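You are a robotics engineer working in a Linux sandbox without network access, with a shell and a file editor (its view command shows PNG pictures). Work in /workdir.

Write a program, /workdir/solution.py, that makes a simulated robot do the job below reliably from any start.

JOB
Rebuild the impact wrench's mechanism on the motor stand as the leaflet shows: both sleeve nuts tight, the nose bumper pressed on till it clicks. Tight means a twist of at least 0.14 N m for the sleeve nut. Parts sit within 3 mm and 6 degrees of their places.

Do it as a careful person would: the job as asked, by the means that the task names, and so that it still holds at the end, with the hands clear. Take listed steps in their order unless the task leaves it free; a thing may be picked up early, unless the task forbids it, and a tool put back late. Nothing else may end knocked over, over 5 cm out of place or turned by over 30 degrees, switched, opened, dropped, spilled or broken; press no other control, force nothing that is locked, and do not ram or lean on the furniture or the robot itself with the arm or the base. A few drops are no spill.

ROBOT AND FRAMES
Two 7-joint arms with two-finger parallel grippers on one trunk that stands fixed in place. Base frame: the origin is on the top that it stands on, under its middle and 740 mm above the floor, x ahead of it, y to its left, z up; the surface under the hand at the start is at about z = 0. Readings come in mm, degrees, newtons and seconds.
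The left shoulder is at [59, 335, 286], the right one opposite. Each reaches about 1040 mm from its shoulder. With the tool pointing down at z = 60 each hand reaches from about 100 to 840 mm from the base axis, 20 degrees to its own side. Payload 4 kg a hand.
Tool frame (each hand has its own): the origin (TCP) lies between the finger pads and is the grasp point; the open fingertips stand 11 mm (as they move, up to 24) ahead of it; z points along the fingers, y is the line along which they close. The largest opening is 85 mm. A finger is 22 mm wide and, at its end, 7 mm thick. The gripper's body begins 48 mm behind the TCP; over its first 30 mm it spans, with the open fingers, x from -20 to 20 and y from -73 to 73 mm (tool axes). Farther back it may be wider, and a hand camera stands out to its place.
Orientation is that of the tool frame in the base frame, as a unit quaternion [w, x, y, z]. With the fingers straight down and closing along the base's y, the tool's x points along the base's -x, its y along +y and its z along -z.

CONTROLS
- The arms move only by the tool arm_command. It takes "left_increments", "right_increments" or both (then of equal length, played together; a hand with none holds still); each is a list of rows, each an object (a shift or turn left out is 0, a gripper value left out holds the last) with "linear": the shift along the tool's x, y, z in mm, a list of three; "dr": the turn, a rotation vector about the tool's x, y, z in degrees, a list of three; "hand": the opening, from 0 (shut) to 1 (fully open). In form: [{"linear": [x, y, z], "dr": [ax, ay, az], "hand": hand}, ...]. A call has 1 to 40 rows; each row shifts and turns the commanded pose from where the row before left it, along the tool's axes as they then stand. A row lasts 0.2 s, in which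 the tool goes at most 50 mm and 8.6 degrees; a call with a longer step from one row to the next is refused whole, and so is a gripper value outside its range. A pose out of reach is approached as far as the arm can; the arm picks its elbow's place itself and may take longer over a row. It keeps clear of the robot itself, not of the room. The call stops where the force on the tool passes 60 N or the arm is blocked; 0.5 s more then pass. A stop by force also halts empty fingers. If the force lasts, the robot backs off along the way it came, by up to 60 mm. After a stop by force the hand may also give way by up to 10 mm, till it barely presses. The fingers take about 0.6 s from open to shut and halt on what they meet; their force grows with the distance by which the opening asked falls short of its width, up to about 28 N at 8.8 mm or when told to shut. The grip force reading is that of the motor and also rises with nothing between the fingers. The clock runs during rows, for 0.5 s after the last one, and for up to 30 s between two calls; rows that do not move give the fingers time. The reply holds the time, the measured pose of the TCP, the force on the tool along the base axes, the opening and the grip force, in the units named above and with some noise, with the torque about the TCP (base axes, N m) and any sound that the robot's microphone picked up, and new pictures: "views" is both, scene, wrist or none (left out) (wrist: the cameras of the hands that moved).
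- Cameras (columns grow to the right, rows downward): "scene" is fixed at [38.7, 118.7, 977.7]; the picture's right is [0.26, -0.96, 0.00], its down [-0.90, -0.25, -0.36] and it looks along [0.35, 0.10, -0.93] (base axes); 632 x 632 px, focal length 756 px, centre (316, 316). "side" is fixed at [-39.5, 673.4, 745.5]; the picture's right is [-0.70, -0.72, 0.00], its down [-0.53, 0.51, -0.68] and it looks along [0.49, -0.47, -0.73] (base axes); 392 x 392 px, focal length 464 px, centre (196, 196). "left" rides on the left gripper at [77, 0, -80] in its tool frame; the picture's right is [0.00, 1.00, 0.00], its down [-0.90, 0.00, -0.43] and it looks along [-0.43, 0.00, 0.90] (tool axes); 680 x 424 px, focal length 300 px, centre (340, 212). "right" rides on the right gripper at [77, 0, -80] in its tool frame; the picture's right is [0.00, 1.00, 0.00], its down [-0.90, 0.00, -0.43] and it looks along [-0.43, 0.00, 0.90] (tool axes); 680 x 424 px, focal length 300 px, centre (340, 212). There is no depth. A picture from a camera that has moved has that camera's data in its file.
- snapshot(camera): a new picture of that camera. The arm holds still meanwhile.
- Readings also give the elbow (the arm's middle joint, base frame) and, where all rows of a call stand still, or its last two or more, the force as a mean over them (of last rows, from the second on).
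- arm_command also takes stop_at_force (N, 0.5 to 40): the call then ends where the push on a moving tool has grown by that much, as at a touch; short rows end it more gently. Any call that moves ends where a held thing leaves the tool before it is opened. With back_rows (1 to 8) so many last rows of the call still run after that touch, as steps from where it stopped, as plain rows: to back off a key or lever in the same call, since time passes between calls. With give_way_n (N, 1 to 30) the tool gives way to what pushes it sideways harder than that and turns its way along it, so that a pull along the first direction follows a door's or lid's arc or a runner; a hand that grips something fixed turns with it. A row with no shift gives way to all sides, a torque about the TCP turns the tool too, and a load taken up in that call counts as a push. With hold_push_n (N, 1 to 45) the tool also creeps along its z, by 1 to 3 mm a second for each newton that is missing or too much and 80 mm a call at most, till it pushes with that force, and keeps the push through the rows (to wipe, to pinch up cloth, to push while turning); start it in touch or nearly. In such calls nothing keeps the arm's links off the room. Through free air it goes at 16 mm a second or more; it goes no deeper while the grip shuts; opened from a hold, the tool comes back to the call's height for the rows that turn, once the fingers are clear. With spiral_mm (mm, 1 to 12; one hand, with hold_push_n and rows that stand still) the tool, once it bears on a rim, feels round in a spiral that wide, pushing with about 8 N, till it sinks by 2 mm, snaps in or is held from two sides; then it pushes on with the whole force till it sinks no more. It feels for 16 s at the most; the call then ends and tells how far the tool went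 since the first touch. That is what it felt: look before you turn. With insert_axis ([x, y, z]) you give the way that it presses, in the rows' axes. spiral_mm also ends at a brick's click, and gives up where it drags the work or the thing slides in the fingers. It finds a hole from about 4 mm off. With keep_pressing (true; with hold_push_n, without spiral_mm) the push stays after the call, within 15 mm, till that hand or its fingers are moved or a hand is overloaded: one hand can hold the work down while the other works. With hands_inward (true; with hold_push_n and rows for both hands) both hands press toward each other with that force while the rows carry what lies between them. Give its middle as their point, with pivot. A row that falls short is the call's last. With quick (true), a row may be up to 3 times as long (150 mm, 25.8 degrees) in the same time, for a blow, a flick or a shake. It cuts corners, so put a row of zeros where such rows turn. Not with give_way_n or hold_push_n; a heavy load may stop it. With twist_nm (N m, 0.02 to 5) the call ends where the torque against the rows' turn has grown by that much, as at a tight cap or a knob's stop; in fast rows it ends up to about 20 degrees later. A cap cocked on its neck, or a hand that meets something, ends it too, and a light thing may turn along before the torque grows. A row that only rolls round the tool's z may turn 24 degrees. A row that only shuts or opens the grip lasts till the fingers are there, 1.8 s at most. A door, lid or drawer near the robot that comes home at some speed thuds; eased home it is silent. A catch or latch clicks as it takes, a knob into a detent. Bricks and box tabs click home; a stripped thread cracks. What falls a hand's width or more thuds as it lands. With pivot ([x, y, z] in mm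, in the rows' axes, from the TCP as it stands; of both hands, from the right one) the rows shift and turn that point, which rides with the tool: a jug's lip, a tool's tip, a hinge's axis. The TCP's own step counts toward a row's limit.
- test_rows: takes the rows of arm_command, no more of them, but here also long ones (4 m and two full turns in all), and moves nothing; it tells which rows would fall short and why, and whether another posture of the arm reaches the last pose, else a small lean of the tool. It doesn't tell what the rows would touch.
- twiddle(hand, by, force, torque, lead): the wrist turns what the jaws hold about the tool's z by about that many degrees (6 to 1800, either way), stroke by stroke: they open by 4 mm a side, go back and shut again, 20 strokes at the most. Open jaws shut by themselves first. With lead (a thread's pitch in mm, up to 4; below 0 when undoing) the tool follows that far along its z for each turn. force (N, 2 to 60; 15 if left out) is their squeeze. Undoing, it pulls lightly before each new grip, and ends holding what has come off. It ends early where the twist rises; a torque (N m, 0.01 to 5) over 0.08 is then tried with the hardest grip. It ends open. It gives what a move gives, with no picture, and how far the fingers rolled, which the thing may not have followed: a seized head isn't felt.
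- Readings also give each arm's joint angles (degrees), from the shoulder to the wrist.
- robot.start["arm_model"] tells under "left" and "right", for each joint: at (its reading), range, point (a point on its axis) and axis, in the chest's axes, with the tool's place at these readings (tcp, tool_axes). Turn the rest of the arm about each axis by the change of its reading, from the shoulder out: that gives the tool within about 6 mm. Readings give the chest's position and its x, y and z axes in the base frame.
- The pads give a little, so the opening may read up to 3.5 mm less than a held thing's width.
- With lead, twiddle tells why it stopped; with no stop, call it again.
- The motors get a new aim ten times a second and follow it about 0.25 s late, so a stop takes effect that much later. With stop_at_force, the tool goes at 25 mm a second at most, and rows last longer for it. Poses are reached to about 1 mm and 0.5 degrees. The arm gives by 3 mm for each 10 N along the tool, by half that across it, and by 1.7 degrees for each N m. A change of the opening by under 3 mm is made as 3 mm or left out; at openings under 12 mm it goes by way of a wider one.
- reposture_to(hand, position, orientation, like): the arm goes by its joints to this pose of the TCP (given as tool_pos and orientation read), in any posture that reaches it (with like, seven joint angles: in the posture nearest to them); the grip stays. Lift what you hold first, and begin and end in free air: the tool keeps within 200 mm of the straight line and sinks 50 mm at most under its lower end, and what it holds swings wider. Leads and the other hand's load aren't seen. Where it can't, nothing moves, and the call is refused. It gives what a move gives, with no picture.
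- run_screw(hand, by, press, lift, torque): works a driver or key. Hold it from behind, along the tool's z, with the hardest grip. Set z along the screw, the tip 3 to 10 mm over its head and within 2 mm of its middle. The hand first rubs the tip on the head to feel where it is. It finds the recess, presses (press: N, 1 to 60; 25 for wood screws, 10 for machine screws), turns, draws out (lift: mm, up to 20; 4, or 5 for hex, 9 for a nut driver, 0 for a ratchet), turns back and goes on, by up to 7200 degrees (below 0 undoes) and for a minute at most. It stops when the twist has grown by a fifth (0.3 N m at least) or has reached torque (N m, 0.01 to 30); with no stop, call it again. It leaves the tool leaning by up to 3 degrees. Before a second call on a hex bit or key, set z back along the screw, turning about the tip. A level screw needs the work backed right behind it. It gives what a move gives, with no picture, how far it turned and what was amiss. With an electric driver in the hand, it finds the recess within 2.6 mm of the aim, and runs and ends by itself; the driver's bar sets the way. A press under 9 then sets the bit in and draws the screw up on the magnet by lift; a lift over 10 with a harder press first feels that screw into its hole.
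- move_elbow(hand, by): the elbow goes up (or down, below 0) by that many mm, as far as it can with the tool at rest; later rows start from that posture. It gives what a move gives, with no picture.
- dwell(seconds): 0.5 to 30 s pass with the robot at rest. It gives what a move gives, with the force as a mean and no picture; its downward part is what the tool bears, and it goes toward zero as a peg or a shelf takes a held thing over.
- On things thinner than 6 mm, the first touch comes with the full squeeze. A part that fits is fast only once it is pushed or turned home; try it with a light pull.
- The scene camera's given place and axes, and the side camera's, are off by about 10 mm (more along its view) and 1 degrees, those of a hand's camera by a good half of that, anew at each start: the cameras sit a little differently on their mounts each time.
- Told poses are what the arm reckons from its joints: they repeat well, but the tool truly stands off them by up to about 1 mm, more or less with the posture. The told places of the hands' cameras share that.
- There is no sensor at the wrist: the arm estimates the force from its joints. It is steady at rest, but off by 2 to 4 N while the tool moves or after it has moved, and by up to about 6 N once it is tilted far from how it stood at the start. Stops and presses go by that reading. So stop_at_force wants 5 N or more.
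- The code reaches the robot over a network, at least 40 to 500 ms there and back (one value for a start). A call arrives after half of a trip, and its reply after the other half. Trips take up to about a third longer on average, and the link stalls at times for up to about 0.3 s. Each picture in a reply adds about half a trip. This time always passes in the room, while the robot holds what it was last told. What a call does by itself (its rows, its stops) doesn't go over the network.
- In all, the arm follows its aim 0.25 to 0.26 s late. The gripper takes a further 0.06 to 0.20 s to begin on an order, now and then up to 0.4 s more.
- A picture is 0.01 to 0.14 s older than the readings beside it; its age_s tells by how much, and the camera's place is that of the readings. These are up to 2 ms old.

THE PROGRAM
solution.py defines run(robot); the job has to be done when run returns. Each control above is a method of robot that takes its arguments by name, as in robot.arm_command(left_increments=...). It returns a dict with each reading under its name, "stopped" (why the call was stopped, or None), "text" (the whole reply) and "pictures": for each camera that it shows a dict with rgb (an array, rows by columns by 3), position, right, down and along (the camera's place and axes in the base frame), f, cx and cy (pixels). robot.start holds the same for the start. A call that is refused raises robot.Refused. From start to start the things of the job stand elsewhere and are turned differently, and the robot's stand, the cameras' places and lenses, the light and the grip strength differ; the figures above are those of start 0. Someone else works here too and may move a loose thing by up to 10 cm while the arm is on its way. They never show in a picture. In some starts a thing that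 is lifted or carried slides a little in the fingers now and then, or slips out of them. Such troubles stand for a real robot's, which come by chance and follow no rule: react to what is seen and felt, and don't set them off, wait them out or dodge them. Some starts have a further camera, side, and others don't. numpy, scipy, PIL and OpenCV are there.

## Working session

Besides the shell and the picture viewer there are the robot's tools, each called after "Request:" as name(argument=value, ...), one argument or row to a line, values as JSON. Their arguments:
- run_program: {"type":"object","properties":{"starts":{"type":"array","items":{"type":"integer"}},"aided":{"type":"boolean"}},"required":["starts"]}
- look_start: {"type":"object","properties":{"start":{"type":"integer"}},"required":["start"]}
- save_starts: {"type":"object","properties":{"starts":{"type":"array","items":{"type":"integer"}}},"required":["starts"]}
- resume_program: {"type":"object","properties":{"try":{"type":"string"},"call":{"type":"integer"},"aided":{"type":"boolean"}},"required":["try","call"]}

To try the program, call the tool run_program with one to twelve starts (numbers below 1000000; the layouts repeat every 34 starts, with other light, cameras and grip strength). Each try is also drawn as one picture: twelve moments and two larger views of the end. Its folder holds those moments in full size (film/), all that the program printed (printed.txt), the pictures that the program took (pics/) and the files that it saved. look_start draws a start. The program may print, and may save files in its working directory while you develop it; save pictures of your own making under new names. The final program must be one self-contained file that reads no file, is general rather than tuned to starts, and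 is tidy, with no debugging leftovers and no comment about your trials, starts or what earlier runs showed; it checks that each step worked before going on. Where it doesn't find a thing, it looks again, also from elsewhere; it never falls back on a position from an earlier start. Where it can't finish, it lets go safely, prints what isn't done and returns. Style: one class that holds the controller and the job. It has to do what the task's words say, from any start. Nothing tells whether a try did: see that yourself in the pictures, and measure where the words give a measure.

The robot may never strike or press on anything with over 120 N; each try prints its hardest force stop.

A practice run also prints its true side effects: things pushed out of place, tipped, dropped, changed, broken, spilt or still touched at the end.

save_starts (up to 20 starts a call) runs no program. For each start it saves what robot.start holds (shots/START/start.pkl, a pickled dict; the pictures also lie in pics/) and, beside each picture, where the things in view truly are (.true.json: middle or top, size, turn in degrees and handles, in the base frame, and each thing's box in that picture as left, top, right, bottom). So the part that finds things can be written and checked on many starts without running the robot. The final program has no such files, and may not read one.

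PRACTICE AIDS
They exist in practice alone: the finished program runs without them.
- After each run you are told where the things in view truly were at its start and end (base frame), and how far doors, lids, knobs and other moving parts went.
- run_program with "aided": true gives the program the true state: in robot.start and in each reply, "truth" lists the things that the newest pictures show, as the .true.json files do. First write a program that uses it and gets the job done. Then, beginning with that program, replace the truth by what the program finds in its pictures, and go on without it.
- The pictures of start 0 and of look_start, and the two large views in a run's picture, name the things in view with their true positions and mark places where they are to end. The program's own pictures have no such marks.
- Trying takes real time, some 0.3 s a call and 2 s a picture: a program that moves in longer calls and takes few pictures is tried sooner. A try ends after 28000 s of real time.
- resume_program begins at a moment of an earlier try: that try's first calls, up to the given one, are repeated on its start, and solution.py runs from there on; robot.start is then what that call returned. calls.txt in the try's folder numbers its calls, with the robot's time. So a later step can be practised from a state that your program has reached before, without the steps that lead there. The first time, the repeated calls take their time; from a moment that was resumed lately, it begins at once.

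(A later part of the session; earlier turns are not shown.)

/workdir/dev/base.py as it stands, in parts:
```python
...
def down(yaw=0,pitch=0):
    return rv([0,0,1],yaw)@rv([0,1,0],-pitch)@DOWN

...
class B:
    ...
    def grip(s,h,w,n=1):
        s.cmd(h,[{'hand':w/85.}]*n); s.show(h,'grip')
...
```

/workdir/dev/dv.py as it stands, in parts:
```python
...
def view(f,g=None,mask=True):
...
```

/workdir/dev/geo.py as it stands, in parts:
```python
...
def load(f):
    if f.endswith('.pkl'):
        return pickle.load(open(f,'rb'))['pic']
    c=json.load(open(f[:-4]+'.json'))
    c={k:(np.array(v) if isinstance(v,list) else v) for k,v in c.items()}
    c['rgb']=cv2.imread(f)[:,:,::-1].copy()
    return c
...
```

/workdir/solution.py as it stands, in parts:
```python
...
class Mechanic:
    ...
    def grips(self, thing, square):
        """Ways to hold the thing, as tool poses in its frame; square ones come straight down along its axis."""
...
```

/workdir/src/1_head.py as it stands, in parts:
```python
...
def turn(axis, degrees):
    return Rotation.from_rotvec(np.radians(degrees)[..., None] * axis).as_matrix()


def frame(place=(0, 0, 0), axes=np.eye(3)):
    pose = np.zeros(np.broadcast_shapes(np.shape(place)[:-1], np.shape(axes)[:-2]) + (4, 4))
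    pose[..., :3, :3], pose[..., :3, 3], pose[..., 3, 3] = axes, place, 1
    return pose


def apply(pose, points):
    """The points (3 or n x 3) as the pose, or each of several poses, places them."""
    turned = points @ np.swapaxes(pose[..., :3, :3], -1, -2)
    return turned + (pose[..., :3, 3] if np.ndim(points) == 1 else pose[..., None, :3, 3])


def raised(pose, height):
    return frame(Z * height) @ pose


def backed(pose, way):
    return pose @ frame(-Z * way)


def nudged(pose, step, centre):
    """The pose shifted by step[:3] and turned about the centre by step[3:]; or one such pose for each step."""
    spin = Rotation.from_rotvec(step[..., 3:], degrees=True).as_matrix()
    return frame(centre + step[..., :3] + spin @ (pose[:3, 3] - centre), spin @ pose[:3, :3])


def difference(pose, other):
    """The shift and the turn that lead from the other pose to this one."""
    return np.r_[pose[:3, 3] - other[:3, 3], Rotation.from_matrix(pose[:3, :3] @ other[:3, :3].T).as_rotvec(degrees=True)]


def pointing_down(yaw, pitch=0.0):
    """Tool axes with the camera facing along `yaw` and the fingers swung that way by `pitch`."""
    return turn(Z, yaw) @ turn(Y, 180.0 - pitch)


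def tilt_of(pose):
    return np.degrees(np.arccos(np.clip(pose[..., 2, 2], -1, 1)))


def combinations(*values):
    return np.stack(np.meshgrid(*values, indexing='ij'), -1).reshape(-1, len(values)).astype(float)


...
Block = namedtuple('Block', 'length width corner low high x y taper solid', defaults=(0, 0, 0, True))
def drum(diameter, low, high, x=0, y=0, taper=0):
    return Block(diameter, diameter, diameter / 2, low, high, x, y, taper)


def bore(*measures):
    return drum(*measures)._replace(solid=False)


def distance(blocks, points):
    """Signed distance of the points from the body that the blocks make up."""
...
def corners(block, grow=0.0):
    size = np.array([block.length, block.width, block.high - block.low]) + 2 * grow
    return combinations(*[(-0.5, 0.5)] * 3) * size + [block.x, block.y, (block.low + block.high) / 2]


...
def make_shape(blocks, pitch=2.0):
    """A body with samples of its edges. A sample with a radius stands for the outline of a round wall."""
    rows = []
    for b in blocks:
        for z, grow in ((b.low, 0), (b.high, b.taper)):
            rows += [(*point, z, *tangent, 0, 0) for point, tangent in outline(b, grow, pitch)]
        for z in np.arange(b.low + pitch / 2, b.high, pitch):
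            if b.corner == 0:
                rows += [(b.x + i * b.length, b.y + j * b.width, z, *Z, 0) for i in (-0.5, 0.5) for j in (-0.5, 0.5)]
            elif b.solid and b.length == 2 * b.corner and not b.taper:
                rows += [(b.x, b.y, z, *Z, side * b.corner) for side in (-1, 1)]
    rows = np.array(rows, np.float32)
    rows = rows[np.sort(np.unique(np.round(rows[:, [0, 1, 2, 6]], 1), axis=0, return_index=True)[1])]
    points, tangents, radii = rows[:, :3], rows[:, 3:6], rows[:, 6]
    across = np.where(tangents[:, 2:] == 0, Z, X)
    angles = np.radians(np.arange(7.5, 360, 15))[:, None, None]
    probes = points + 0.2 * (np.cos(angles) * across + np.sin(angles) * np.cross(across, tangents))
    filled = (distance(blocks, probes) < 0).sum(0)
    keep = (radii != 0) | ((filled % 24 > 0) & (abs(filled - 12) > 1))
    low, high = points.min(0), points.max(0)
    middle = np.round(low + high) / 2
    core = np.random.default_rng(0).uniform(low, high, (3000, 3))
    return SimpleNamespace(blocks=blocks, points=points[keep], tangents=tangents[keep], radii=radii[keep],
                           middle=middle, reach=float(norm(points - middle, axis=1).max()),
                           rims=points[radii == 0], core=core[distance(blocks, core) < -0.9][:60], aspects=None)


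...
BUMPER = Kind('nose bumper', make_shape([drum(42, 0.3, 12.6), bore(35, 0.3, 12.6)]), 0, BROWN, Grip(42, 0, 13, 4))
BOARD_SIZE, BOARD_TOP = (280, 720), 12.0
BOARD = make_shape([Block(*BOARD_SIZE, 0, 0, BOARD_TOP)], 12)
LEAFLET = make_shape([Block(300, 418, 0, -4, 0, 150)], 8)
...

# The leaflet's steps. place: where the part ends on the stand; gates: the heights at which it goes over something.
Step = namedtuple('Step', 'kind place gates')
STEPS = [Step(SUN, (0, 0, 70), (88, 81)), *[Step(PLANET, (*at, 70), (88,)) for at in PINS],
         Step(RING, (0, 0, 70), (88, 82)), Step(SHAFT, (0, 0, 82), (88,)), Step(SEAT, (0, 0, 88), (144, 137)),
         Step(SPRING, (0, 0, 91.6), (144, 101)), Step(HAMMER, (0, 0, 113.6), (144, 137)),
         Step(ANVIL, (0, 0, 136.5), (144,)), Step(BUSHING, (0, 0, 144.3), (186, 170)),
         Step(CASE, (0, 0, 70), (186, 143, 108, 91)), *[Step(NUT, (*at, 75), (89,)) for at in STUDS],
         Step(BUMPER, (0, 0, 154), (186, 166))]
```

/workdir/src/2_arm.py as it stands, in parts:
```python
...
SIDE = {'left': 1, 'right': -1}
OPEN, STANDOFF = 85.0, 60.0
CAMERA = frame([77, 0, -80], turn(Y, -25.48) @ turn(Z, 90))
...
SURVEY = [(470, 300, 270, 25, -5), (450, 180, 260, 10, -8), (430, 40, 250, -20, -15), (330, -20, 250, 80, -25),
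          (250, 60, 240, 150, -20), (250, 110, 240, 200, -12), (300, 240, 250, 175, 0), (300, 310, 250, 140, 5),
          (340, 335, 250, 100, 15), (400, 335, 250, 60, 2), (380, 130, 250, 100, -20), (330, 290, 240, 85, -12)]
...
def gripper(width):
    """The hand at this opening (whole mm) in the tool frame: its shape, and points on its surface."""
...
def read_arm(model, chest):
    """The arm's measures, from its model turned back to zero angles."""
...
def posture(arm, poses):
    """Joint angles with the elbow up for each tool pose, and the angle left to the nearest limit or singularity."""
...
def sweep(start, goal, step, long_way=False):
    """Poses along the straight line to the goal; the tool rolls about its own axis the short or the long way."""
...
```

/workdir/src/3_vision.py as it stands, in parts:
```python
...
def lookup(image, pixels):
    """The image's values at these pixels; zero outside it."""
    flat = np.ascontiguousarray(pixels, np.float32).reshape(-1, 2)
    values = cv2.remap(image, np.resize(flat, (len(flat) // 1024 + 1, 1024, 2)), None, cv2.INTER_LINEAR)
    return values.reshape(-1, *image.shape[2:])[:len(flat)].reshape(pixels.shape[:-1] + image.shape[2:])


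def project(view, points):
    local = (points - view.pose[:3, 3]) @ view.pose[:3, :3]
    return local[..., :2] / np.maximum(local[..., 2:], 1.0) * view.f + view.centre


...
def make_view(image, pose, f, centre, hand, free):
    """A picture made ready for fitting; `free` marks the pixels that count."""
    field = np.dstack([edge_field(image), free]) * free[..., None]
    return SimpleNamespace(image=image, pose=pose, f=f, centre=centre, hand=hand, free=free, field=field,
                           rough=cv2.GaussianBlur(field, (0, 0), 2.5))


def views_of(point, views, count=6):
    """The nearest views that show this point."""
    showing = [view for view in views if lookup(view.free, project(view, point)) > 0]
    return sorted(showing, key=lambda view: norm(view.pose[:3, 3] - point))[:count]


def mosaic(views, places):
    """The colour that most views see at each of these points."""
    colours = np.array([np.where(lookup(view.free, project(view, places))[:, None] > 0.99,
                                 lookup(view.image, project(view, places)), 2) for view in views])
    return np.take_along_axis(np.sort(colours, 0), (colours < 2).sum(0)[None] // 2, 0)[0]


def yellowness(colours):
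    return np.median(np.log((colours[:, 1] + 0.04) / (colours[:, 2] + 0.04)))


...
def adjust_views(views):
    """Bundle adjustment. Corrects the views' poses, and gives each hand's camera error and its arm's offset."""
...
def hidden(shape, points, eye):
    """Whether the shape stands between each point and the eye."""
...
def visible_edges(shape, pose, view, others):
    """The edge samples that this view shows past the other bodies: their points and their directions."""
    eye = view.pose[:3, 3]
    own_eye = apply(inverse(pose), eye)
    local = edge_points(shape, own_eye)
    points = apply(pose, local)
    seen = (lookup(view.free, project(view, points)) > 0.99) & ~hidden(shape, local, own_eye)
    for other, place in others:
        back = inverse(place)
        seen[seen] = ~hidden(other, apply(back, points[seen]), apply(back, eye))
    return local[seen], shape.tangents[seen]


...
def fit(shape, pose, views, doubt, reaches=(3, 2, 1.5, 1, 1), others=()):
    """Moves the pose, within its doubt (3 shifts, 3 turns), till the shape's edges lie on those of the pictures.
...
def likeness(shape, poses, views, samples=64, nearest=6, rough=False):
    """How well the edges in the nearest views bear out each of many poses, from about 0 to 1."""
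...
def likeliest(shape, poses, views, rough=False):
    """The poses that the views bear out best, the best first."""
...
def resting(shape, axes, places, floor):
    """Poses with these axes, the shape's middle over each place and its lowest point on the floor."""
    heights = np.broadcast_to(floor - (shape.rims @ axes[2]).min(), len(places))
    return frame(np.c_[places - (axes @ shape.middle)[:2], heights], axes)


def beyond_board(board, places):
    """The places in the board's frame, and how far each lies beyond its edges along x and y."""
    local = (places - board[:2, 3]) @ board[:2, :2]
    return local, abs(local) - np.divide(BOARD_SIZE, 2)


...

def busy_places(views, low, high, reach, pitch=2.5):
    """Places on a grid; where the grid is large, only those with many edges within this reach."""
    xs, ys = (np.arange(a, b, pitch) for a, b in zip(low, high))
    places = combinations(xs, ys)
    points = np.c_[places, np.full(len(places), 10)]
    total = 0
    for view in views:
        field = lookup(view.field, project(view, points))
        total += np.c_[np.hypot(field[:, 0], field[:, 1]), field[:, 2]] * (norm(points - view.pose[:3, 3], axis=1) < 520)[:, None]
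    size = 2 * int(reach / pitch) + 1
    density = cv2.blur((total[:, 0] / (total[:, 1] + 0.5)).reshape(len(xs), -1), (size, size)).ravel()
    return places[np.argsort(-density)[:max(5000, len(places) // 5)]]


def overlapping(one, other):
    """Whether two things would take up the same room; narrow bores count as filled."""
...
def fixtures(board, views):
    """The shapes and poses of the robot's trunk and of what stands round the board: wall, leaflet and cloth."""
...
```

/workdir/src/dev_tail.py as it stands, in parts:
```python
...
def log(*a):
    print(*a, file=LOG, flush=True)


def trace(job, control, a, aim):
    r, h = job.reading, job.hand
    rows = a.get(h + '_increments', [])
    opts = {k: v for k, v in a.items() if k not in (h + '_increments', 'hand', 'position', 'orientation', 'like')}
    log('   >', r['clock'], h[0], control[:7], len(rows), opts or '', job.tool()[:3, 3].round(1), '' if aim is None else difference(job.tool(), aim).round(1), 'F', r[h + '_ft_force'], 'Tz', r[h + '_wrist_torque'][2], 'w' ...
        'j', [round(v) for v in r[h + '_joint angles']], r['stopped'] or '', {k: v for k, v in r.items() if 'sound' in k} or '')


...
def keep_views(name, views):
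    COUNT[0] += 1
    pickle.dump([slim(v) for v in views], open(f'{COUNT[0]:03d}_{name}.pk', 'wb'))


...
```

```bash
cd /workdir && cut -c1-330 runs/015_start4/log.txt | sed -n '51,90p'; python3 - <<'E'
import json,glob
f=glob.glob('/workdir/shots/3/pics/*scene.true.json')[0]
for t in json.load(open(f))['things']:
    if 'planet' in t['name'] or 'anvil' in t['name']: print(t)
E
cat runs/014_start4/printed.txt | tail -3; sed -n 1,12p runs/014_start4/calls.txt | cut -c1-150
```

```text
chest position: [0.0, 0.0, 285.8]
chest axes: [[1.0, 0.0, 0.0], [0.0, 1.0, 0.0], [0.0, 0.0, 1.0]]
stopped in row 4 (right hand): the force on the tool changed by as much as was asked; the commanded pose now lies on the row's line, as far along as the tool got
   > 1130.8 r arm_com 1  [382.  163.6 193.4] [ 0.   0.  -0.1  0.   0.   0. ] F [-1.8, 1.8, -2.0] Tz -0.04 w 50.0 0.0 j [67, 44, 22, 64, -16, 75, -137]  
   > 1131.7 r arm_com 2  [382.1 163.7 224. ] [ 0.1  0.1  0.5 -0.   0.   0. ] F [-0.9, 1.8, -1.8] Tz 0.16 w 50.0 0.2 j [67, 43, 22, 60, -15, 80, -138]  
  look [ 0.36  0.31 -0.25]
  pic 008_released
   > 1132.8 r arm_com 1  [382.2 163.7 223.9] [ 0.2  0.1  0.4 -0.   0.   0. ] F [-0.6, 1.8, -1.9] Tz 0.17 w 33.3 0.1 j [67, 43, 22, 60, -15, 80, -138]  
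   > 1136.9 r arm_com 23 {'stop_at_force': 7} [382.6 163.8 203.5] [ 1.4  0.1 13.5 -0.1  0.1 -0.2] F [0.1, 1.3, -0.8] Tz 0.24 w 33.3 0.1 j [67, 44, 22, 62, -15, 77, -137] stopped in row 18 (right hand): the force on the tool changed by as much as was asked; the commanded pose now lies on the row's line, as far along as the tool g
  look [ 0.2  -0.12 -0.21]
  pic 009_touch
   > 1138.6 r arm_com 5 {'hold_push_n': 10} [382.8 164.  203.2]  F [-0.2, -1.3, 9.7] Tz 0.25 w 33.7 1.5 j [67, 44, 22, 63, -16, 76, -137]  
["right joints allow a turn about the tool's z of: [50.0, -350.0]"] ['stopped', 'text', 'clock', 'left_tool_pos', 'left_orientation', 'left_ft_force', 'left_mean force', 'left_wrist_torque', 'left_width', 'left_gripper_force', 'left_joint angles', 'left_elbow', 'right_tool_pos', 'right_orientation', 'right_ft_force', 'right_mean
   > 1140.1 r arm_com 5 {'hold_push_n': 15} [382.8 163.9 202.6]  F [-1.0, -1.7, 15.5] Tz 0.26 w 34.4 3.3 j [67, 43, 22, 63, -16, 76, -137]  
["right joints allow a turn about the tool's z of: [50.0, -350.0]"] ['stopped', 'text', 'clock', 'left_tool_pos', 'left_orientation', 'left_ft_force', 'left_mean force', 'left_wrist_torque', 'left_width', 'left_gripper_force', 'left_joint angles', 'left_elbow', 'right_tool_pos', 'right_orientation', 'right_ft_force', 'right_mean
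   > 1141.7 r arm_com 5 {'hold_push_n': 20} [382.8 163.5 201.9]  F [-1.3, -4.8, 20.0] Tz 0.27 w 34.8 3.9 j [67, 44, 22, 63, -16, 76, -137]  
["right joints allow a turn about the tool's z of: [50.0, -350.0]", 'heard: snap'] ['stopped', 'text', 'clock', 'left_tool_pos', 'left_orientation', 'left_ft_force', 'left_mean force', 'left_wrist_torque', 'left_width', 'left_gripper_force', 'left_joint angles', 'left_elbow', 'right_tool_pos', 'right_orientation', 'right_ft_forc
   > 1143.2 r arm_com 5 {'hold_push_n': 25} [383.  163.5 201.8]  F [-1.9, -5.7, 24.4] Tz 0.26 w 35.1 5.0 j [67, 44, 22, 63, -16, 76, -137]  
["right joints allow a turn about the tool's z of: [50.0, -350.0]"] ['stopped', 'text', 'clock', 'left_tool_pos', 'left_orientation', 'left_ft_force', 'left_mean force', 'left_wrist_torque', 'left_width', 'left_gripper_force', 'left_joint angles', 'left_elbow', 'right_tool_pos', 'right_orientation', 'right_ft_force', 'right_mean
   > 1144.8 r arm_com 5 {'hold_push_n': 30} [383.2 163.5 201.7]  F [-3.9, -7.4, 30.3] Tz 0.2 w 35.5 8.1 j [66, 44, 22, 63, -16, 76, -136]  
["right joints allow a turn about the tool's z of: [50.0, -350.0]"] ['stopped', 'text', 'clock', 'left_tool_pos', 'left_orientation', 'left_ft_force', 'left_mean force', 'left_wrist_torque', 'left_width', 'left_gripper_force', 'left_joint angles', 'left_elbow', 'right_tool_pos', 'right_orientation', 'right_ft_force', 'right_mean
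   > 1145.8 r arm_com 2  [381.9 163.5 218.1] [ -1.3   0.  -23.6  -0.6  -0.4   0. ] F [0.6, 3.6, -0.4] Tz 0.18 w 32.6 0.0 j [67, 43, 22, 61, -15, 79, -137] stopped in row 2 (right hand): the held thing left the tool; the commanded pose is now the measured one 
{'name': 'planet gear', 'centre': [287.0, 279.0, 18.0], 'size': [15.0, 16.0, 12.0], 'yaw': 164.0, 'tilt': 0, 'foot_top_z': [12.0, 24.0], 'box': [279, 411, 292, 427]}
{'name': 'planet gear', 'centre': [228.0, 358.0, 18.0], 'size': [15.0, 16.0, 12.0], 'yaw': 123.0, 'tilt': 0, 'foot_top_z': [12.0, 24.0], 'box': [301, 475, 315, 491]}
{'name': 'planet gear', 'centre': [203.0, 404.0, 6.0], 'size': [15.0, 16.0, 12.0], 'yaw': -121.0, 'tilt': 180, 'foot_top_z': [0.0, 12.0], 'box': [308, 520, 322, 538]}
{'name': 'square drive anvil', 'centre': [207.0, -140.0, 31.0], 'size': [22.0, 46.0, 49.0], 'yaw': -105.0, 'tilt': 20, 'foot_top_z': [-1.0, 63.0], 'box': [405, 221, 434, 254]}
1 14.2 s reposture_to
2 17.1 s reposture_to
3 17.1 s snapshot
4 18.6 s reposture_to
5 18.6 s snapshot
6 20.4 s reposture_to
7 20.4 s snapshot
8 25.6 s reposture_to
9 25.7 s snapshot
10 32.8 s reposture_to
11 32.9 s snapshot
12 35.8 s reposture_to
```

```bash
cd /workdir && cp -r src src_old && python3 - <<'E'
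import re
p='/workdir/src/1_head.py'
s=open(p).read()
a=s.index("    core = np.random.default_rng(0)")
b=s.index("BOARD_SIZE, BOARD_TOP")
new='''    filling = np.random.default_rng(0).uniform(low, high, (3000, 3))
    depths = distance(blocks, filling)
    return SimpleNamespace(blocks=blocks, points=points[keep], tangents=tangents[keep], radii=radii[keep],
                           middle=middle, reach=float(norm(points - middle, axis=1).max()), rims=points[radii == 0],
                           core=filling[depths < -0.9][:60], balance=filling[depths < 0, 2].mean(), aspects=None)


# period: the turn after which the thing looks the same (0 if round); hue: how much yellower than the board it is;
# width, tip: its width where the fingers take it from above, and their tips' height on it;
# lying: the tilts and rolls at which it rests when it has fallen over.
Kind = namedtuple('Kind', 'name shape period hue width tip lying', defaults=(0, 0, ()))
PINS = [(0, 14.5), (-12.56, -7.25), (12.56, -7.25)]
STUDS = [(-46, 0), (46, 0)]
GREY, BRASS, BLUE, BROWN = (-0.45, -0.1), (0.1, 1.5), (-1.5, -0.4), (-0.15, 0.1)
STAND_FOOT, STAND_PLATE = Block(144, 110, 10, 0, 14), Block(114, 66, 23.3, 63, 70)
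STAND = Kind('motor stand', make_shape(
    [STAND_FOOT, drum(60, 14, 63), STAND_PLATE, drum(5, 70, 80)]
    + [drum(5, 70, 86.6, *at) for at in PINS] + [drum(6, 70, 87, *at) for at in STUDS], 3), 360, GREY)
PIN_HEADS = make_shape([drum(5, 70, 86.6, *at) for at in PINS], 1.5)
SUN = Kind('sun gear', make_shape([drum(11, 0, 12), bore(6.4, 0, 12)], 1), 0, BRASS, 11.6, 4, [(90, 0)])
PLANET = Kind('planet gear', make_shape([drum(14.9, 0, 12), bore(6.4, 0, 12)], 1.2), 0, GREY, 15.7, 3.5, [(90, 0)])
RING = Kind('ring gear', make_shape([drum(54.5, 0, 12), bore(47.6, 0, 12)]), 0, GREY, 54.5, 3.5, [(90, 0)])
SHAFT = Kind('cam shaft', make_shape(
    [drum(42, 0, 6), drum(13.8, 6, 54.4), drum(6.6, 54.4, 61.5)] + [bore(7.6, 0, 6, *at) for at in PINS]),
    120, GREY, 13.6, 34, [(107, 0)])
SEAT = Kind('spring seat', make_shape([drum(37, 0, 3.6), drum(19.8, 3.6, 13), bore(15, 0, 13)]),
            0, BRASS, 20, 5.5, [(132, 0), (180, 0)])
SPRING = Kind('hammer spring', make_shape([drum(31.1, 0.7, 21.3), bore(23.4, 0.7, 21.3)]), 0, BLUE, 31.3, 9, [(90, 0)])
HAMMER = Kind('impact hammer', make_shape(
    [drum(46, 0, 22), bore(15.1, 0, 22)] + [Block(8, 12, 0, 22, 29, x) for x in (-18.5, 18.5)]),
    180, GREY, 46, 8, [(90, 0), (90, 60), (90, 120), (180, 0)])
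ANVIL = Kind('anvil', make_shape(
    [drum(22, 0, 7.8), Block(9.4, 46, 0, 0, 7.8), drum(18, 7.8, 33), Block(12.4, 12.4, 0, 33, 49), bore(7.6, 0, 8)]),
    180, GREY, 18, 17, [(94, 0)])
BUSHING = Kind('bronze bushing', make_shape([drum(26, 0, 11), bore(19.8, 0, 11)]), 0, BRASS, 26, 3.5, [(90, 0)])
CASE = Kind('hammer case', make_shape(
    [drum(61, 0, 80), Block(112, 19, 9.5, 0, 5), drum(61, 80, 84, taper=-6.8), drum(33.2, 84, 96), bore(57, 0, 78),
     bore(19, 78, 96)] + [bore(9, 0, 5, *at) for at in STUDS], 3), 180, GREY, 33, 86, [(90, 66), (90, 90), (90, 114)])
NUT = Kind('sleeve nut', make_shape([drum(11.8, 0, 72), drum(20.7, 72, 86)]), 0, BRASS, 20.8, 79.5, [(86.5, 0)])
BUMPER = Kind('nose bumper', make_shape([drum(42, 0.3, 12.6), bore(35, 0.3, 12.6)]), 0, BROWN, 42, 4, [(90, 0)])
REVERSIBLE = (SUN, PLANET, RING, SPRING, BUSHING, BUMPER)
'''
s=s[:a]+new+s[b:]
s=s.replace('''BOARD_SIZE, BOARD_TOP = (280, 720), 12.0
BOARD = make_shape([Block(*BOARD_SIZE, 0, 0, BOARD_TOP)], 12)''','''BOARD_TOP = 12.0
BOARD_SLAB = Block(280, 720, 0, 0, BOARD_TOP)
BOARD = make_shape([BOARD_SLAB], 12)''')
s=s.replace('''# The leaflet's steps. place: where the part ends on the stand; gates: the heights at which it goes over something.
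Step = namedtuple('Step', 'kind place gates')''','''# The leaflet's steps. place: where the part ends on the stand; gates: the heights at which it goes over something;
# proud: how far above its place it stays till it is screwed or pressed down.
Step = namedtuple('Step', 'kind place gates proud', defaults=(0,))''')
s=s.replace("Step(NUT, (*at, 75), (89,))","Step(NUT, (*at, 76), (88,), 6)").replace("Step(BUMPER, (0, 0, 154), (186, 166))","Step(BUMPER, (0, 0, 154), (186, 166), 2)")
open(p,'w').write(s)

p='/workdir/src/3_vision.py'
s=open(p).read()
a=s.index("def beyond_board(")
b=s.index("def busy_places(")
new='''def beyond(pose, slab, places):
    """How far each place lies beyond the slab's four edges: +x, +y, -x, -y."""
    local = (places - pose[:2, 3]) @ pose[:2, :2]
    return np.c_[local, -local] - np.tile([slab.length, slab.width], 2) / 2


def rest_poses(kind, places, slabs):
    """The ways that a thing can rest at these places: upright or fallen, on the table, on a slab or over its edge."""
    shape = kind.shape
    pace = 5 if shape.reach > 50 else 8 if shape.reach > 40 else 12
    upright = [turn(Z, yaw) for yaw in np.arange(0, kind.period or 1, pace)]
    fallen = [turn(Z, yaw) @ turn(Y, tilt) @ turn(Z, roll) for tilt, roll in kind.lying
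              for yaw in np.arange(0, (kind.period or 1) if tilt == 180 else 180 if kind in REVERSIBLE else 360, pace)]
    leaning = [(tilt, axes) for tilt in (16, 27, 38) for axes in upright if shape.reach < 40]
    leaning += [(tilt, axes) for tilt in (8, 16) for axes in fallen if 25 < shape.reach < 50]
    poses, floor, free = [], 0, places
    for pose, slab in slabs:
        edges = beyond(pose, slab, places)
        if slab.low == 0:
            for side, outward in enumerate((pose[:3, 0], pose[:3, 1], -pose[:3, 0], -pose[:3, 1])):
                out = edges[:, side]
                near = places[(out > -3 - 0.2 * shape.reach) & (out < shape.reach) & (np.delete(edges, side, 1).max(1) < 5)]
                poses += [resting(shape, turn(np.cross(Z, outward), tilt) @ axes, near, floor) for tilt, axes in leaning]
            free = free[beyond(pose, slab, free).max(1) > 0]
        poses += [resting(shape, axes, free, floor) for axes in upright + fallen]
        floor, free = pose[2, 3] + slab.high, places[edges.max(1) <= 0]
    return np.vstack(poses + [resting(shape, axes, free, floor) for axes in upright + fallen])


'''
s=s[:a]+new+s[b:]
s=s.replace('''    for other, place in others:
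        back = inverse(place)
        seen[seen] = ~hidden(other, apply(back, points[seen]), apply(back, eye))
''','''    way = apply(pose, shape.middle) - eye
    for other, place in others:
        offset = apply(place, other.middle) - eye
        if norm(offset - np.clip(offset @ way / (way @ way), 0, 1) * way) < shape.reach + other.reach:
            back = inverse(place)
            seen[seen] = ~hidden(other, apply(back, points[seen]), apply(back, eye))
''')
open(p,'w').write(s)
E
cat > src/4_job.py <<'E'


# ---------------------------------------------------------------- the job

class Mechanic:
    """Works both arms, one at a time, keeps track of the bench and carries out the leaflet's steps."""

    def __init__(self, robot):
        self.robot, self.reading, self.heard = robot, robot.start, ''
        chest = np.array(robot.start['chest position'])
        self.arms = {hand: read_arm(robot.start['arm_model'][hand], chest) for hand in SIDE}
        self.errors = {hand: (np.eye(4), np.eye(4)) for hand in SIDE}
        self.hand, self.board, self.hues, self.stand = 'left', None, None, None
        self.fixtures, self.loose, self.built = [], [], []
        # The thing in the fingers, its pose in the tool frame and its width; and where a thing was last missed.
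        self.held, self.hold, self.span, self.missed_at = None, None, 0, None
        self.aim = self.tool()

    # ---- readings and pictures

    def call(self, control, aim=None, **arguments):
        """Gives an order, keeps track of the pose that the arm aims at, and tells why it was stopped, if it was."""
        self.reading = getattr(self.robot, control)(**arguments)
        stopped, tool = self.reading['stopped'] or '', self.tool()
        trace(self, control, arguments, aim)  #D
        self.heard += str(self.reading.get('heard', ''))
        if stopped or aim is None or norm(tool[:3, 3] - aim[:3, 3]) > 3:
            self.aim = tool
        else:
            self.aim = nudged(aim, 0.1 * difference(tool, aim), aim[:3, 3])
        if self.held:
            self.check_grip(stopped)
        return stopped

    def check_grip(self, stopped):
        if 'left the tool' in stopped or self.width() < 3:
            self.held, self.missed_at = None, self.aim[:2, 3]
            raise RuntimeError('it slipped out of the fingers')
        if self.held.kind is not BUMPER and (self.sensed('gripper_force') < 5 or self.width() < self.span - 3):
            raise RuntimeError('it slid in the fingers')

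    def sensed(self, name):
        return np.array(self.reading[f'{self.hand}_{name}'])

    def width(self):
        return float(self.sensed('width'))

    def tool(self):
        axes = Rotation.from_quat(np.roll(self.sensed('orientation'), -1)).as_matrix()
        return self.errors[self.hand][1] @ frame(self.sensed('tool_pos'), axes)

    def camera(self):
        """The hand camera's pose in the tool frame."""
        return CAMERA @ self.errors[self.hand][0]

    def look(self):
        """A view from the hand's camera, with the fingers masked."""
        picture = self.robot.snapshot(camera=self.hand)['pictures'][self.hand]
        mount, offset = self.errors[self.hand]
        axes = Rotation.from_matrix(np.c_[picture['right'], picture['down'], picture['along']]).as_matrix()
        lens = SimpleNamespace(pose=self.camera(), f=picture['f'], centre=np.array([picture['cx'], picture['cy']]) - 0.5)
        free = np.zeros(picture['rgb'].shape[:2], np.float32)
        free[3:-3, 3:-3] = 1
        for block in gripper(round(self.width()))[0].blocks:
            grown = corners(block, 8 if self.board is None else 0.6)
            cv2.fillConvexPoly(free, cv2.convexHull(np.int32(project(lens, grown))), 0)
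        pose = offset @ frame(picture['position'], axes) @ mount
        return make_view(np.float32(picture['rgb']) / 255, pose, lens.f, lens.centre, self.hand, free)

    # ---- room to move

    def things(self):
        return [thing for thing in [self.stand, *self.built, *self.loose] if thing is not None]

    def forget(self, thing):
        self.loose = [other for other in self.loose if other is not thing]

    def bodies(self, skip=None):
        return [(thing.kind.shape, thing.pose) for thing in self.things() if thing is not skip]

    def summit(self):
        """The height of the highest thing."""
        return max([0] + [apply(pose, shape.rims)[:, 2].max() for shape, pose in self.bodies()])

    def floor(self, places):
        return BOARD_TOP * (beyond(self.board, BOARD_SLAB, places).max(1) < 0)

    def gaps(self, points, skip=None, most=30.0):
        """How far each point is from everything but the bench."""
        gaps = np.full(points.shape[:-1], most)
        for shape, pose in self.fixtures + self.bodies(skip):
            near = norm(points - apply(pose, shape.middle), axis=-1) < shape.reach + most
            gaps[near] = np.minimum(gaps[near], distance(shape.blocks, apply(inverse(pose), points[near])))
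        return gaps

    def clearance(self, points, skip=None):
        """How far each point is from everything. The bench, which is known best, counts as twice as far."""
        bench = np.minimum(points[..., 2], distance(BOARD.blocks, apply(inverse(self.board), points)))
        return np.minimum(2 * bench, self.gaps(points, skip, 45.0))

    def room(self, poses, width, skip=None):
        """The hand's clearance at each tool pose; the farther back from the fingertips, the more is kept in reserve."""
        points = gripper(round(width))[1]
        return (self.clearance(apply(poses, points), skip) - reserve(points)).min(-1)

    def slack(self, poses):
        return posture(self.arms[self.hand], poses)[1]

    def load(self, poses):
        """Points on the held thing, at each of these tool poses."""
        return apply(poses @ self.hold, self.held.kind.shape.rims[::3]) if self.held else apply(poses, np.zeros((1, 3)))

    def route(self, goal):
        """The corners of the lowest clear way to the goal (up, across, down), and which way round the wrist rolls."""
        start = self.aim
        lowest = max(start[2, 3], goal[2, 3], 0 if self.held or norm((goal - start)[:2, 3]) < 100 else 145)
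        for height, long_way in itertools.product(np.arange(lowest, 430, 20), (False, True)):
            top = [raised(pose, height - pose[2, 3]) for pose in (start, goal)]
            across = sweep(*top, 12, long_way)
            joints, slack = posture(self.arms[self.hand], np.r_[sweep(start, top[0], 20), across, sweep(top[1], goal, 20)])
            if slack.min() > 0 and abs(np.diff(joints, axis=0)).max() < 60:
                step = difference(*top)
                near = norm(step[:3]) < 6 and norm(step[3:]) < 6 and not long_way
                if near or min(self.room(across, self.width()).min(), self.clearance(self.load(across)).min()) > 12:
                    return top, long_way
        return None, False

    # ---- moves

    def command(self, rows, aim=None, **options):
        return self.call('arm_command', aim, **{f'{self.hand}_increments': rows}, **options)

    def follow(self, poses, **options):
        """Takes the tool through these poses, a row for each; tells why it stopped short, if it did."""
        for first in range(0, len(poses), 40):
            some = poses[first:first + 40]
            rows = [{'linear': row[:3, 3].tolist(), 'dr': Rotation.from_matrix(row[:3, :3]).as_rotvec(degrees=True).tolist()}
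                    for row in inverse(np.r_[[self.aim], some[:-1]]) @ some]
            stopped = self.command(rows, some[-1], **options)
            if stopped:
                return stopped
        return ''

    def glide(self, goal, step=30, long_way=False):
        """A straight move through free air. Fingers that merely part from something go on."""
        stopped = self.follow(sweep(self.aim, goal, step, long_way))
        if 'left the tool' in stopped:
            stopped = self.follow(sweep(self.aim, goal, step, long_way))
        if stopped:
            raise RuntimeError(stopped)

    def feel(self, goal, step):
        """A slow, straight move that ends at a touch; tells whether it did."""
        return bool(self.follow(sweep(self.aim, goal, step), stop_at_force=7))

    def swing(self, goal):
        """Goes by the joints to a pose high over the bench, ending with the elbow up."""
        told = inverse(self.errors[self.hand][1]) @ goal
        stopped = self.call('reposture_to', goal, hand=self.hand, position=told[:3, 3].tolist(),
                            orientation=np.roll(Rotation.from_matrix(told[:3, :3]).as_quat(), 1).tolist(),
                            like=posture(self.arms[self.hand], goal[None])[0][0].tolist())
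        if stopped:
            raise RuntimeError(stopped)

    def travel(self, goal):
        """Takes the tool over whatever is in the way to the goal."""
        top, long_way = self.route(goal)
        log('travel', goal[:3, 3], None if top is None else round(top[0][2, 3]), long_way)  #D
        if top is None:
            height = max(330, self.summit() + self.aim[2, 3] - self.load(self.aim)[:, 2].min() + 90)
            self.rise(height)
            self.swing(raised(goal, max(0, height - goal[2, 3])))
        else:
            self.rise(top[0][2, 3])
            self.glide(top[1], 35, long_way)
            if abs(self.sensed('joint angles')[2]) > 30:
                self.call('move_elbow', self.aim, hand=self.hand, by=100)
        if norm(self.aim[:3, 3] - goal[:3, 3]) > 1:
            self.glide(goal, 20)

    def rise(self, height):
        if height > self.aim[2, 3] + 1:
            self.glide(raised(self.aim, height - self.aim[2, 3]))

    def set_fingers(self, width):
        self.command([{'hand': float(np.clip(width / OPEN, 0, 1))}], self.aim)

    def park(self):
        """Takes the hand up and to its own side, clear of the bench and of the other hand's work."""
        sign = SIDE[self.hand]
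        aside = 410 + 90 * sign if self.stand is None else np.clip(420 + sign * self.stand.pose[1, 3], 330, 520)
        goal = frame([280, sign * aside, 380], pointing_down(90 * sign))
        if norm(self.tool()[:3, 3] - goal[:3, 3]) > 10:
            self.rise(300)
            self.swing(goal)

    def use(self, hand):
        if hand != self.hand:
            self.park()
            self.hand = hand
            self.aim = self.tool()

    # ---- finding things

    def survey(self, shift=(0, 0, 0)):
        """Views of the whole bench by both hands."""
        views, lift = [], max(0, self.summit() - 125)
        for hand in ('right', 'left'):
            self.use(hand)
            self.rise(240 + lift)
            for x, y, z, yaw, pitch in SURVEY:
                place = (np.array([x, y, z + lift]) + shift) * [1, SIDE[hand], 1]
                self.swing(frame(place, pointing_down(SIDE[hand] * yaw, pitch)))
                views.append(self.look())
        return views

    def views_round(self, place):
        """Views of a place from four sides."""
        views = []
        for yaw in SIDE[self.hand] * np.array([0, 90, 180, 270]):
            poses = np.array([frame(place, pointing_down(yaw + more, pitch)) @ frame(-CAMERA[:3, 3] - CAMERA[:3, 2] * span)
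                              for span, pitch, more in itertools.product((260, 320), (0, 20, -15, 35), (0, -30, 30))])
            poses = poses[(self.slack(poses) > 5) & (self.room(poses, self.width()) > 25) & (poses[:, 2, 3] > 145)]
            if len(poses):
                self.travel(poses[0])
                views.append(self.look())
        keep_views('round', views)  #D
        return views

    def map_bench(self):
        """Calibrates the cameras, and finds the board, what stands round it, the stand and the parts."""
        views = self.survey()
        self.errors = adjust_views(views)
        self.aim = self.errors[self.hand][1] @ self.aim
        keep_views('survey', views)  #D
        self.find_board(views)
        self.locate(views, self.board[:2, 3], 480)

    def find_board(self, views):
        poses = resting(BOARD, np.eye(3), combinations(np.arange(250, 450, 2.5), np.arange(-280, 280, 2.5)), 0)
        pose = poses[likeness(BOARD, poses, views[::2], 32, 12).argmax()]
        self.board = fit(BOARD, pose, views, [3, 3, 0.01, 0.01, 0.01, 1])[0]
        log('board', self.board[:3, 3])  #D
        self.fixtures = fixtures(self.board, views)
        places = apply(self.board, combinations(range(-130, 131, 10), range(-350, 351, 10), [BOARD_TOP]))
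        self.hues = {hand: yellowness(mosaic([view for view in views if view.hand == hand], places)) for hand in SIDE}

    def missing(self):
        """The kinds of the things whose places aren't known, once for each thing."""
        wanted = [STAND] + [step.kind for step in STEPS]
        for thing in self.things() + [self.held] * bool(self.held):
            wanted.remove(thing.kind)
        return wanted

    def weigh(self, kind, pose, views, reaches=(2, 1.5, 1), others=(), doubt=None):
        """A thing fitted to the views near this pose, with the merit of the fit."""
        shape = kind.shape
        near = views_of(apply(pose, shape.middle), views)
        if not near:
            return SimpleNamespace(kind=kind, pose=pose, views=[], merit=0)
        doubt = doubt or ([3, 3, 0.2, 0.05, 0.05, 8] if tilt_of(pose) < 2 else [3, 3, 1.5, 6, 6, 8])
        pose, share = fit(shape, pose, near, doubt, reaches, others)
        core = apply(pose, shape.core)
        hue = np.median([yellowness(lookup(view.image, project(view, core))) - self.hues[view.hand] for view in near])
        merit = likeness(shape, pose[None], near)[0] + share - np.clip(max(kind.hue[0] - hue, hue - kind.hue[1]), 0, 0.25)
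        return SimpleNamespace(kind=kind, pose=pose, views=near, merit=merit)

    def candidates(self, kind, views, centre, radius):
        """The likeliest things of this kind round a place."""
        shape, large = kind.shape, kind.shape.reach > 40
        low, high = np.maximum(centre - radius, [0, -750]), np.minimum(centre + radius, [620, 750])
        if large:
            places = combinations(*(np.arange(a, b, 5 if shape.reach > 50 else 3.5) for a, b in zip(low, high)))
            places = places[beyond(self.board, BOARD_SLAB, places).max(1) < (30 if radius < 500 and not self.stand else 200)]
        else:
            places = busy_places(views, low, high, shape.reach)
        slabs = [(self.board, BOARD_SLAB)]
        if self.stand and kind is not STAND:
            slabs += [(self.stand.pose, STAND_FOOT), (self.stand.pose, STAND_PLATE)]
        poses = likeliest(shape, rest_poses(kind, places, slabs), views, large)
        others = [] if kind is STAND else self.bodies()
        for other, pose in others:
            poses = poses[distance(other.blocks, apply(inverse(pose) @ poses, shape.core[:20])).min(1) > -1.5]
        found = []
        while len(poses) and len(found) < 12:
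            found.append(self.weigh(kind, poses[0], views, (4, 3, 2, 1.5, 1) if large else (2, 1.5, 1), others))
            middles = apply(poses, shape.middle)
            apart = norm(middles - middles[0], axis=1) > max(5, 0.3 * shape.reach)
            poses = poses[apart | (poses[:, :3, 2] @ poses[0, :3, 2] < 0.9)]
        return found

    def locate(self, views, centre, radius):
        """Looks for the missing things in these views, round a place."""
        kinds = {kind.name: kind for kind in self.missing()}.values()
        found = [thing for kind in kinds for thing in self.candidates(kind, views, centre, radius)]
        for thing in sorted(found, key=lambda thing: -thing.merit):
            if thing.kind in self.missing() and thing.merit > SURE and not any(overlapping(thing, other) for other in self.things()):
                if thing.kind is STAND:
                    turned = self.weigh(STAND, thing.pose @ frame(axes=turn(Z, 180)), views)
                    near = views_of(thing.pose[:3, 3], views, 10)
                    self.stand = max(thing, turned, key=lambda stand: fit(PIN_HEADS, stand.pose, near, [0.3] * 6, (1.5, 1))[1])
                else:
                    self.loose.append(thing)
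                log('found', thing.kind.name, apply(thing.pose, thing.kind.shape.middle).round(1), round(tilt_of(thing.pose)), round(thing.merit, 2))  #D
            elif thing.kind in self.missing() and thing.merit > 0.35:  #D
                log('  not', thing.kind.name, apply(thing.pose, thing.kind.shape.middle).round(1), round(tilt_of(thing.pose)), round(thing.merit, 2))  #D

    def on_stand(self, step, views):
        """The step's part as the views show it best on its way down to its place."""
        heights = {step.place[2], step.place[2] + step.proud, *(gate - 1.5 for gate in step.gates)}
        poses = [self.stand.pose @ frame((*step.place[:2], height)) for height in sorted(heights)]
        found = [self.weigh(step.kind, pose, views, others=self.bodies(), doubt=[0.7, 0.7, 1.5, 0.3, 0.3, 4]) for pose in poses]
        log('on stand', [(round(float((inverse(self.stand.pose) @ thing.pose)[2, 3]) - step.place[2], 1), round(float(thing.merit), 2)) for thing in found])  #D
        return max(found, key=lambda thing: thing.merit + 0.1 * self.in_place(thing, step))

    def in_place(self, thing, step):
        """Whether the thing sits in the step's place, or would with only its screwing or pressing left to do."""
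        offset = difference(inverse(self.stand.pose) @ thing.pose, frame(step.place))
        period = thing.kind.period
        turned = abs((offset[5] + period / 2) % period - period / 2) if period else 0
        return norm(offset[:2]) < 2.5 and -2.5 < offset[2] < 2.5 + step.proud and tilt_of(thing.pose) < 5 and turned < 5

    def search(self, step):
        """Looks for what is missing: round the place where it was missed, then all over the bench."""
        if self.missing() and self.missed_at is not None:
            centre, self.missed_at = self.missed_at, None
            near_stand = norm(centre - self.stand.pose[:2, 3]) < 70
            views = self.views_round(np.r_[centre, (self.stand.pose[2, 3] + step.place[2]) * near_stand])
            if views:
                self.locate(views, centre, 150)
            if views and near_stand and step.kind in self.missing():
                part = self.on_stand(step, views)
                self.loose += [part] * bool(part.merit > SURE)
        for shift in ((25, 30, 0), (-10, -25, 10)):
            if self.missing():
                views = self.survey(shift)
                keep_views('again', views)  #D
                known, self.loose = self.loose, []
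                self.locate(views, self.board[:2, 3], 700)
                for thing in known:
                    if thing.kind in self.missing() and not any(overlapping(thing, other) for other in self.things()):
                        self.loose.append(thing)
        if self.stand is None or step.kind not in [thing.kind for thing in self.loose]:
            raise LookupError('not found: ' + ', '.join(kind.name for kind in self.missing()))

    # ---- planning grips

    def placings(self, step, grip):
        """Poses of the part on the stand, turned in each way that fits, and how good each is with this grip."""
        poses = frame(step.place, turn(Z, np.arange(0, 360, step.kind.period or 5)))
        tools = self.stand.pose @ poses @ grip
        room = np.minimum(self.room(tools, step.kind.width), self.room(tools, step.kind.width + 7))
        slack = np.minimum(self.slack(tools), self.slack(raised(tools, step.gates[0] + 40 - step.place[2])))
        return poses, np.where(slack > 3, np.minimum(room, 12) + 0.01 * np.minimum(slack, 40), -99)

    def free_spots(self, thing):
        """Roomy places on the board or table, in easy reach, where the thing could stand; the best first."""
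        spread = norm(thing.kind.shape.rims[:, :2], axis=1).max()
        places = combinations(range(200, 520, 20), range(-600, 600, 20))
        out = beyond(self.board, BOARD_SLAB, places).max(1)
        spots = np.c_[places, self.floor(places)]
        free = np.minimum(self.gaps(spots + 5 * Z, thing, 120.0) - spread, 55)
        reach = self.slack(frame(spots + 20 * Z, pointing_down(0)))
        keep = ((out < -spread - 15) | (out > spread + 35)) & (free > 20) & (reach > 8)
        return spots[keep][np.argsort((0.08 * norm(places - thing.pose[:2, 3], axis=1) - free)[keep])[:10]]

    def staging(self, thing, grip, width):
        """A tool pose that puts the thing, held like this, down on a free spot; None if there is none."""
        shape = thing.kind.shape
        leans = leanings(thing)
        for lean, spot in itertools.product(leans[headroom(shape, grip, width, leans) > 3], self.free_spots(thing)):
            tools = frame(spot, turn(Z, np.arange(0, 360, 20))) @ leant(shape, grip, lean) @ grip
            slack = np.minimum(self.slack(tools), self.slack(raised(tools, 80)))
            if slack.max() > 10:
                tools, slack = tools[slack > 10], slack[slack > 10]
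                room = np.minimum.reduce([self.room(backed(tools, way), width + 8, thing) for way in (0, 30)])
                if room.max() > 3:
                    return tools[np.argmax(np.minimum(room, 10) + 0.02 * slack)]
        return None

    def best_grip(self, thing, width, grips, merits, worth):
        """Of these grips, the best one that the arm reaches and the hand has room for. `worth` adds to a grip's merit."""
        tools = thing.pose @ grips
        slack = np.minimum.reduce([self.slack(backed(tools, way)) for way in (0, STANDOFF)] + [self.slack(raised(tools, 50))])
        merits = merits + 0.05 * np.minimum(slack, 40)
        points = gripper(round(width + 4))[1][::2]
        order = np.array([k for k in np.argsort(-merits) if slack[k] > 3], int)[:600]
        order = order[distance(thing.kind.shape.blocks, apply(grips[order], points)).min(1, initial=9) > 0.7]
        for opening in (width + 12, width + 7):
            for some in np.array_split(order, 1 + len(order) // 100):
                room = np.minimum.reduce([self.room(backed(tools[some], way), size, thing) for way, size in
                                          ((0, width), (0, opening), (15, opening), (STANDOFF, opening))])
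                ranking = [(merits[k] + min(free, 8), k) for k, free in zip(some, room) if free > 2.5]
                rated = [(merit + worth(grips[k]), k) for merit, k in sorted(ranking, reverse=True)[:worth.count]]
                if rated and max(rated)[0] > -50:
                    return SimpleNamespace(grip=grips[max(rated)[1]], width=width, opening=opening, merit=max(rated)[0])
        return None
E
```

```text
(no output)
```

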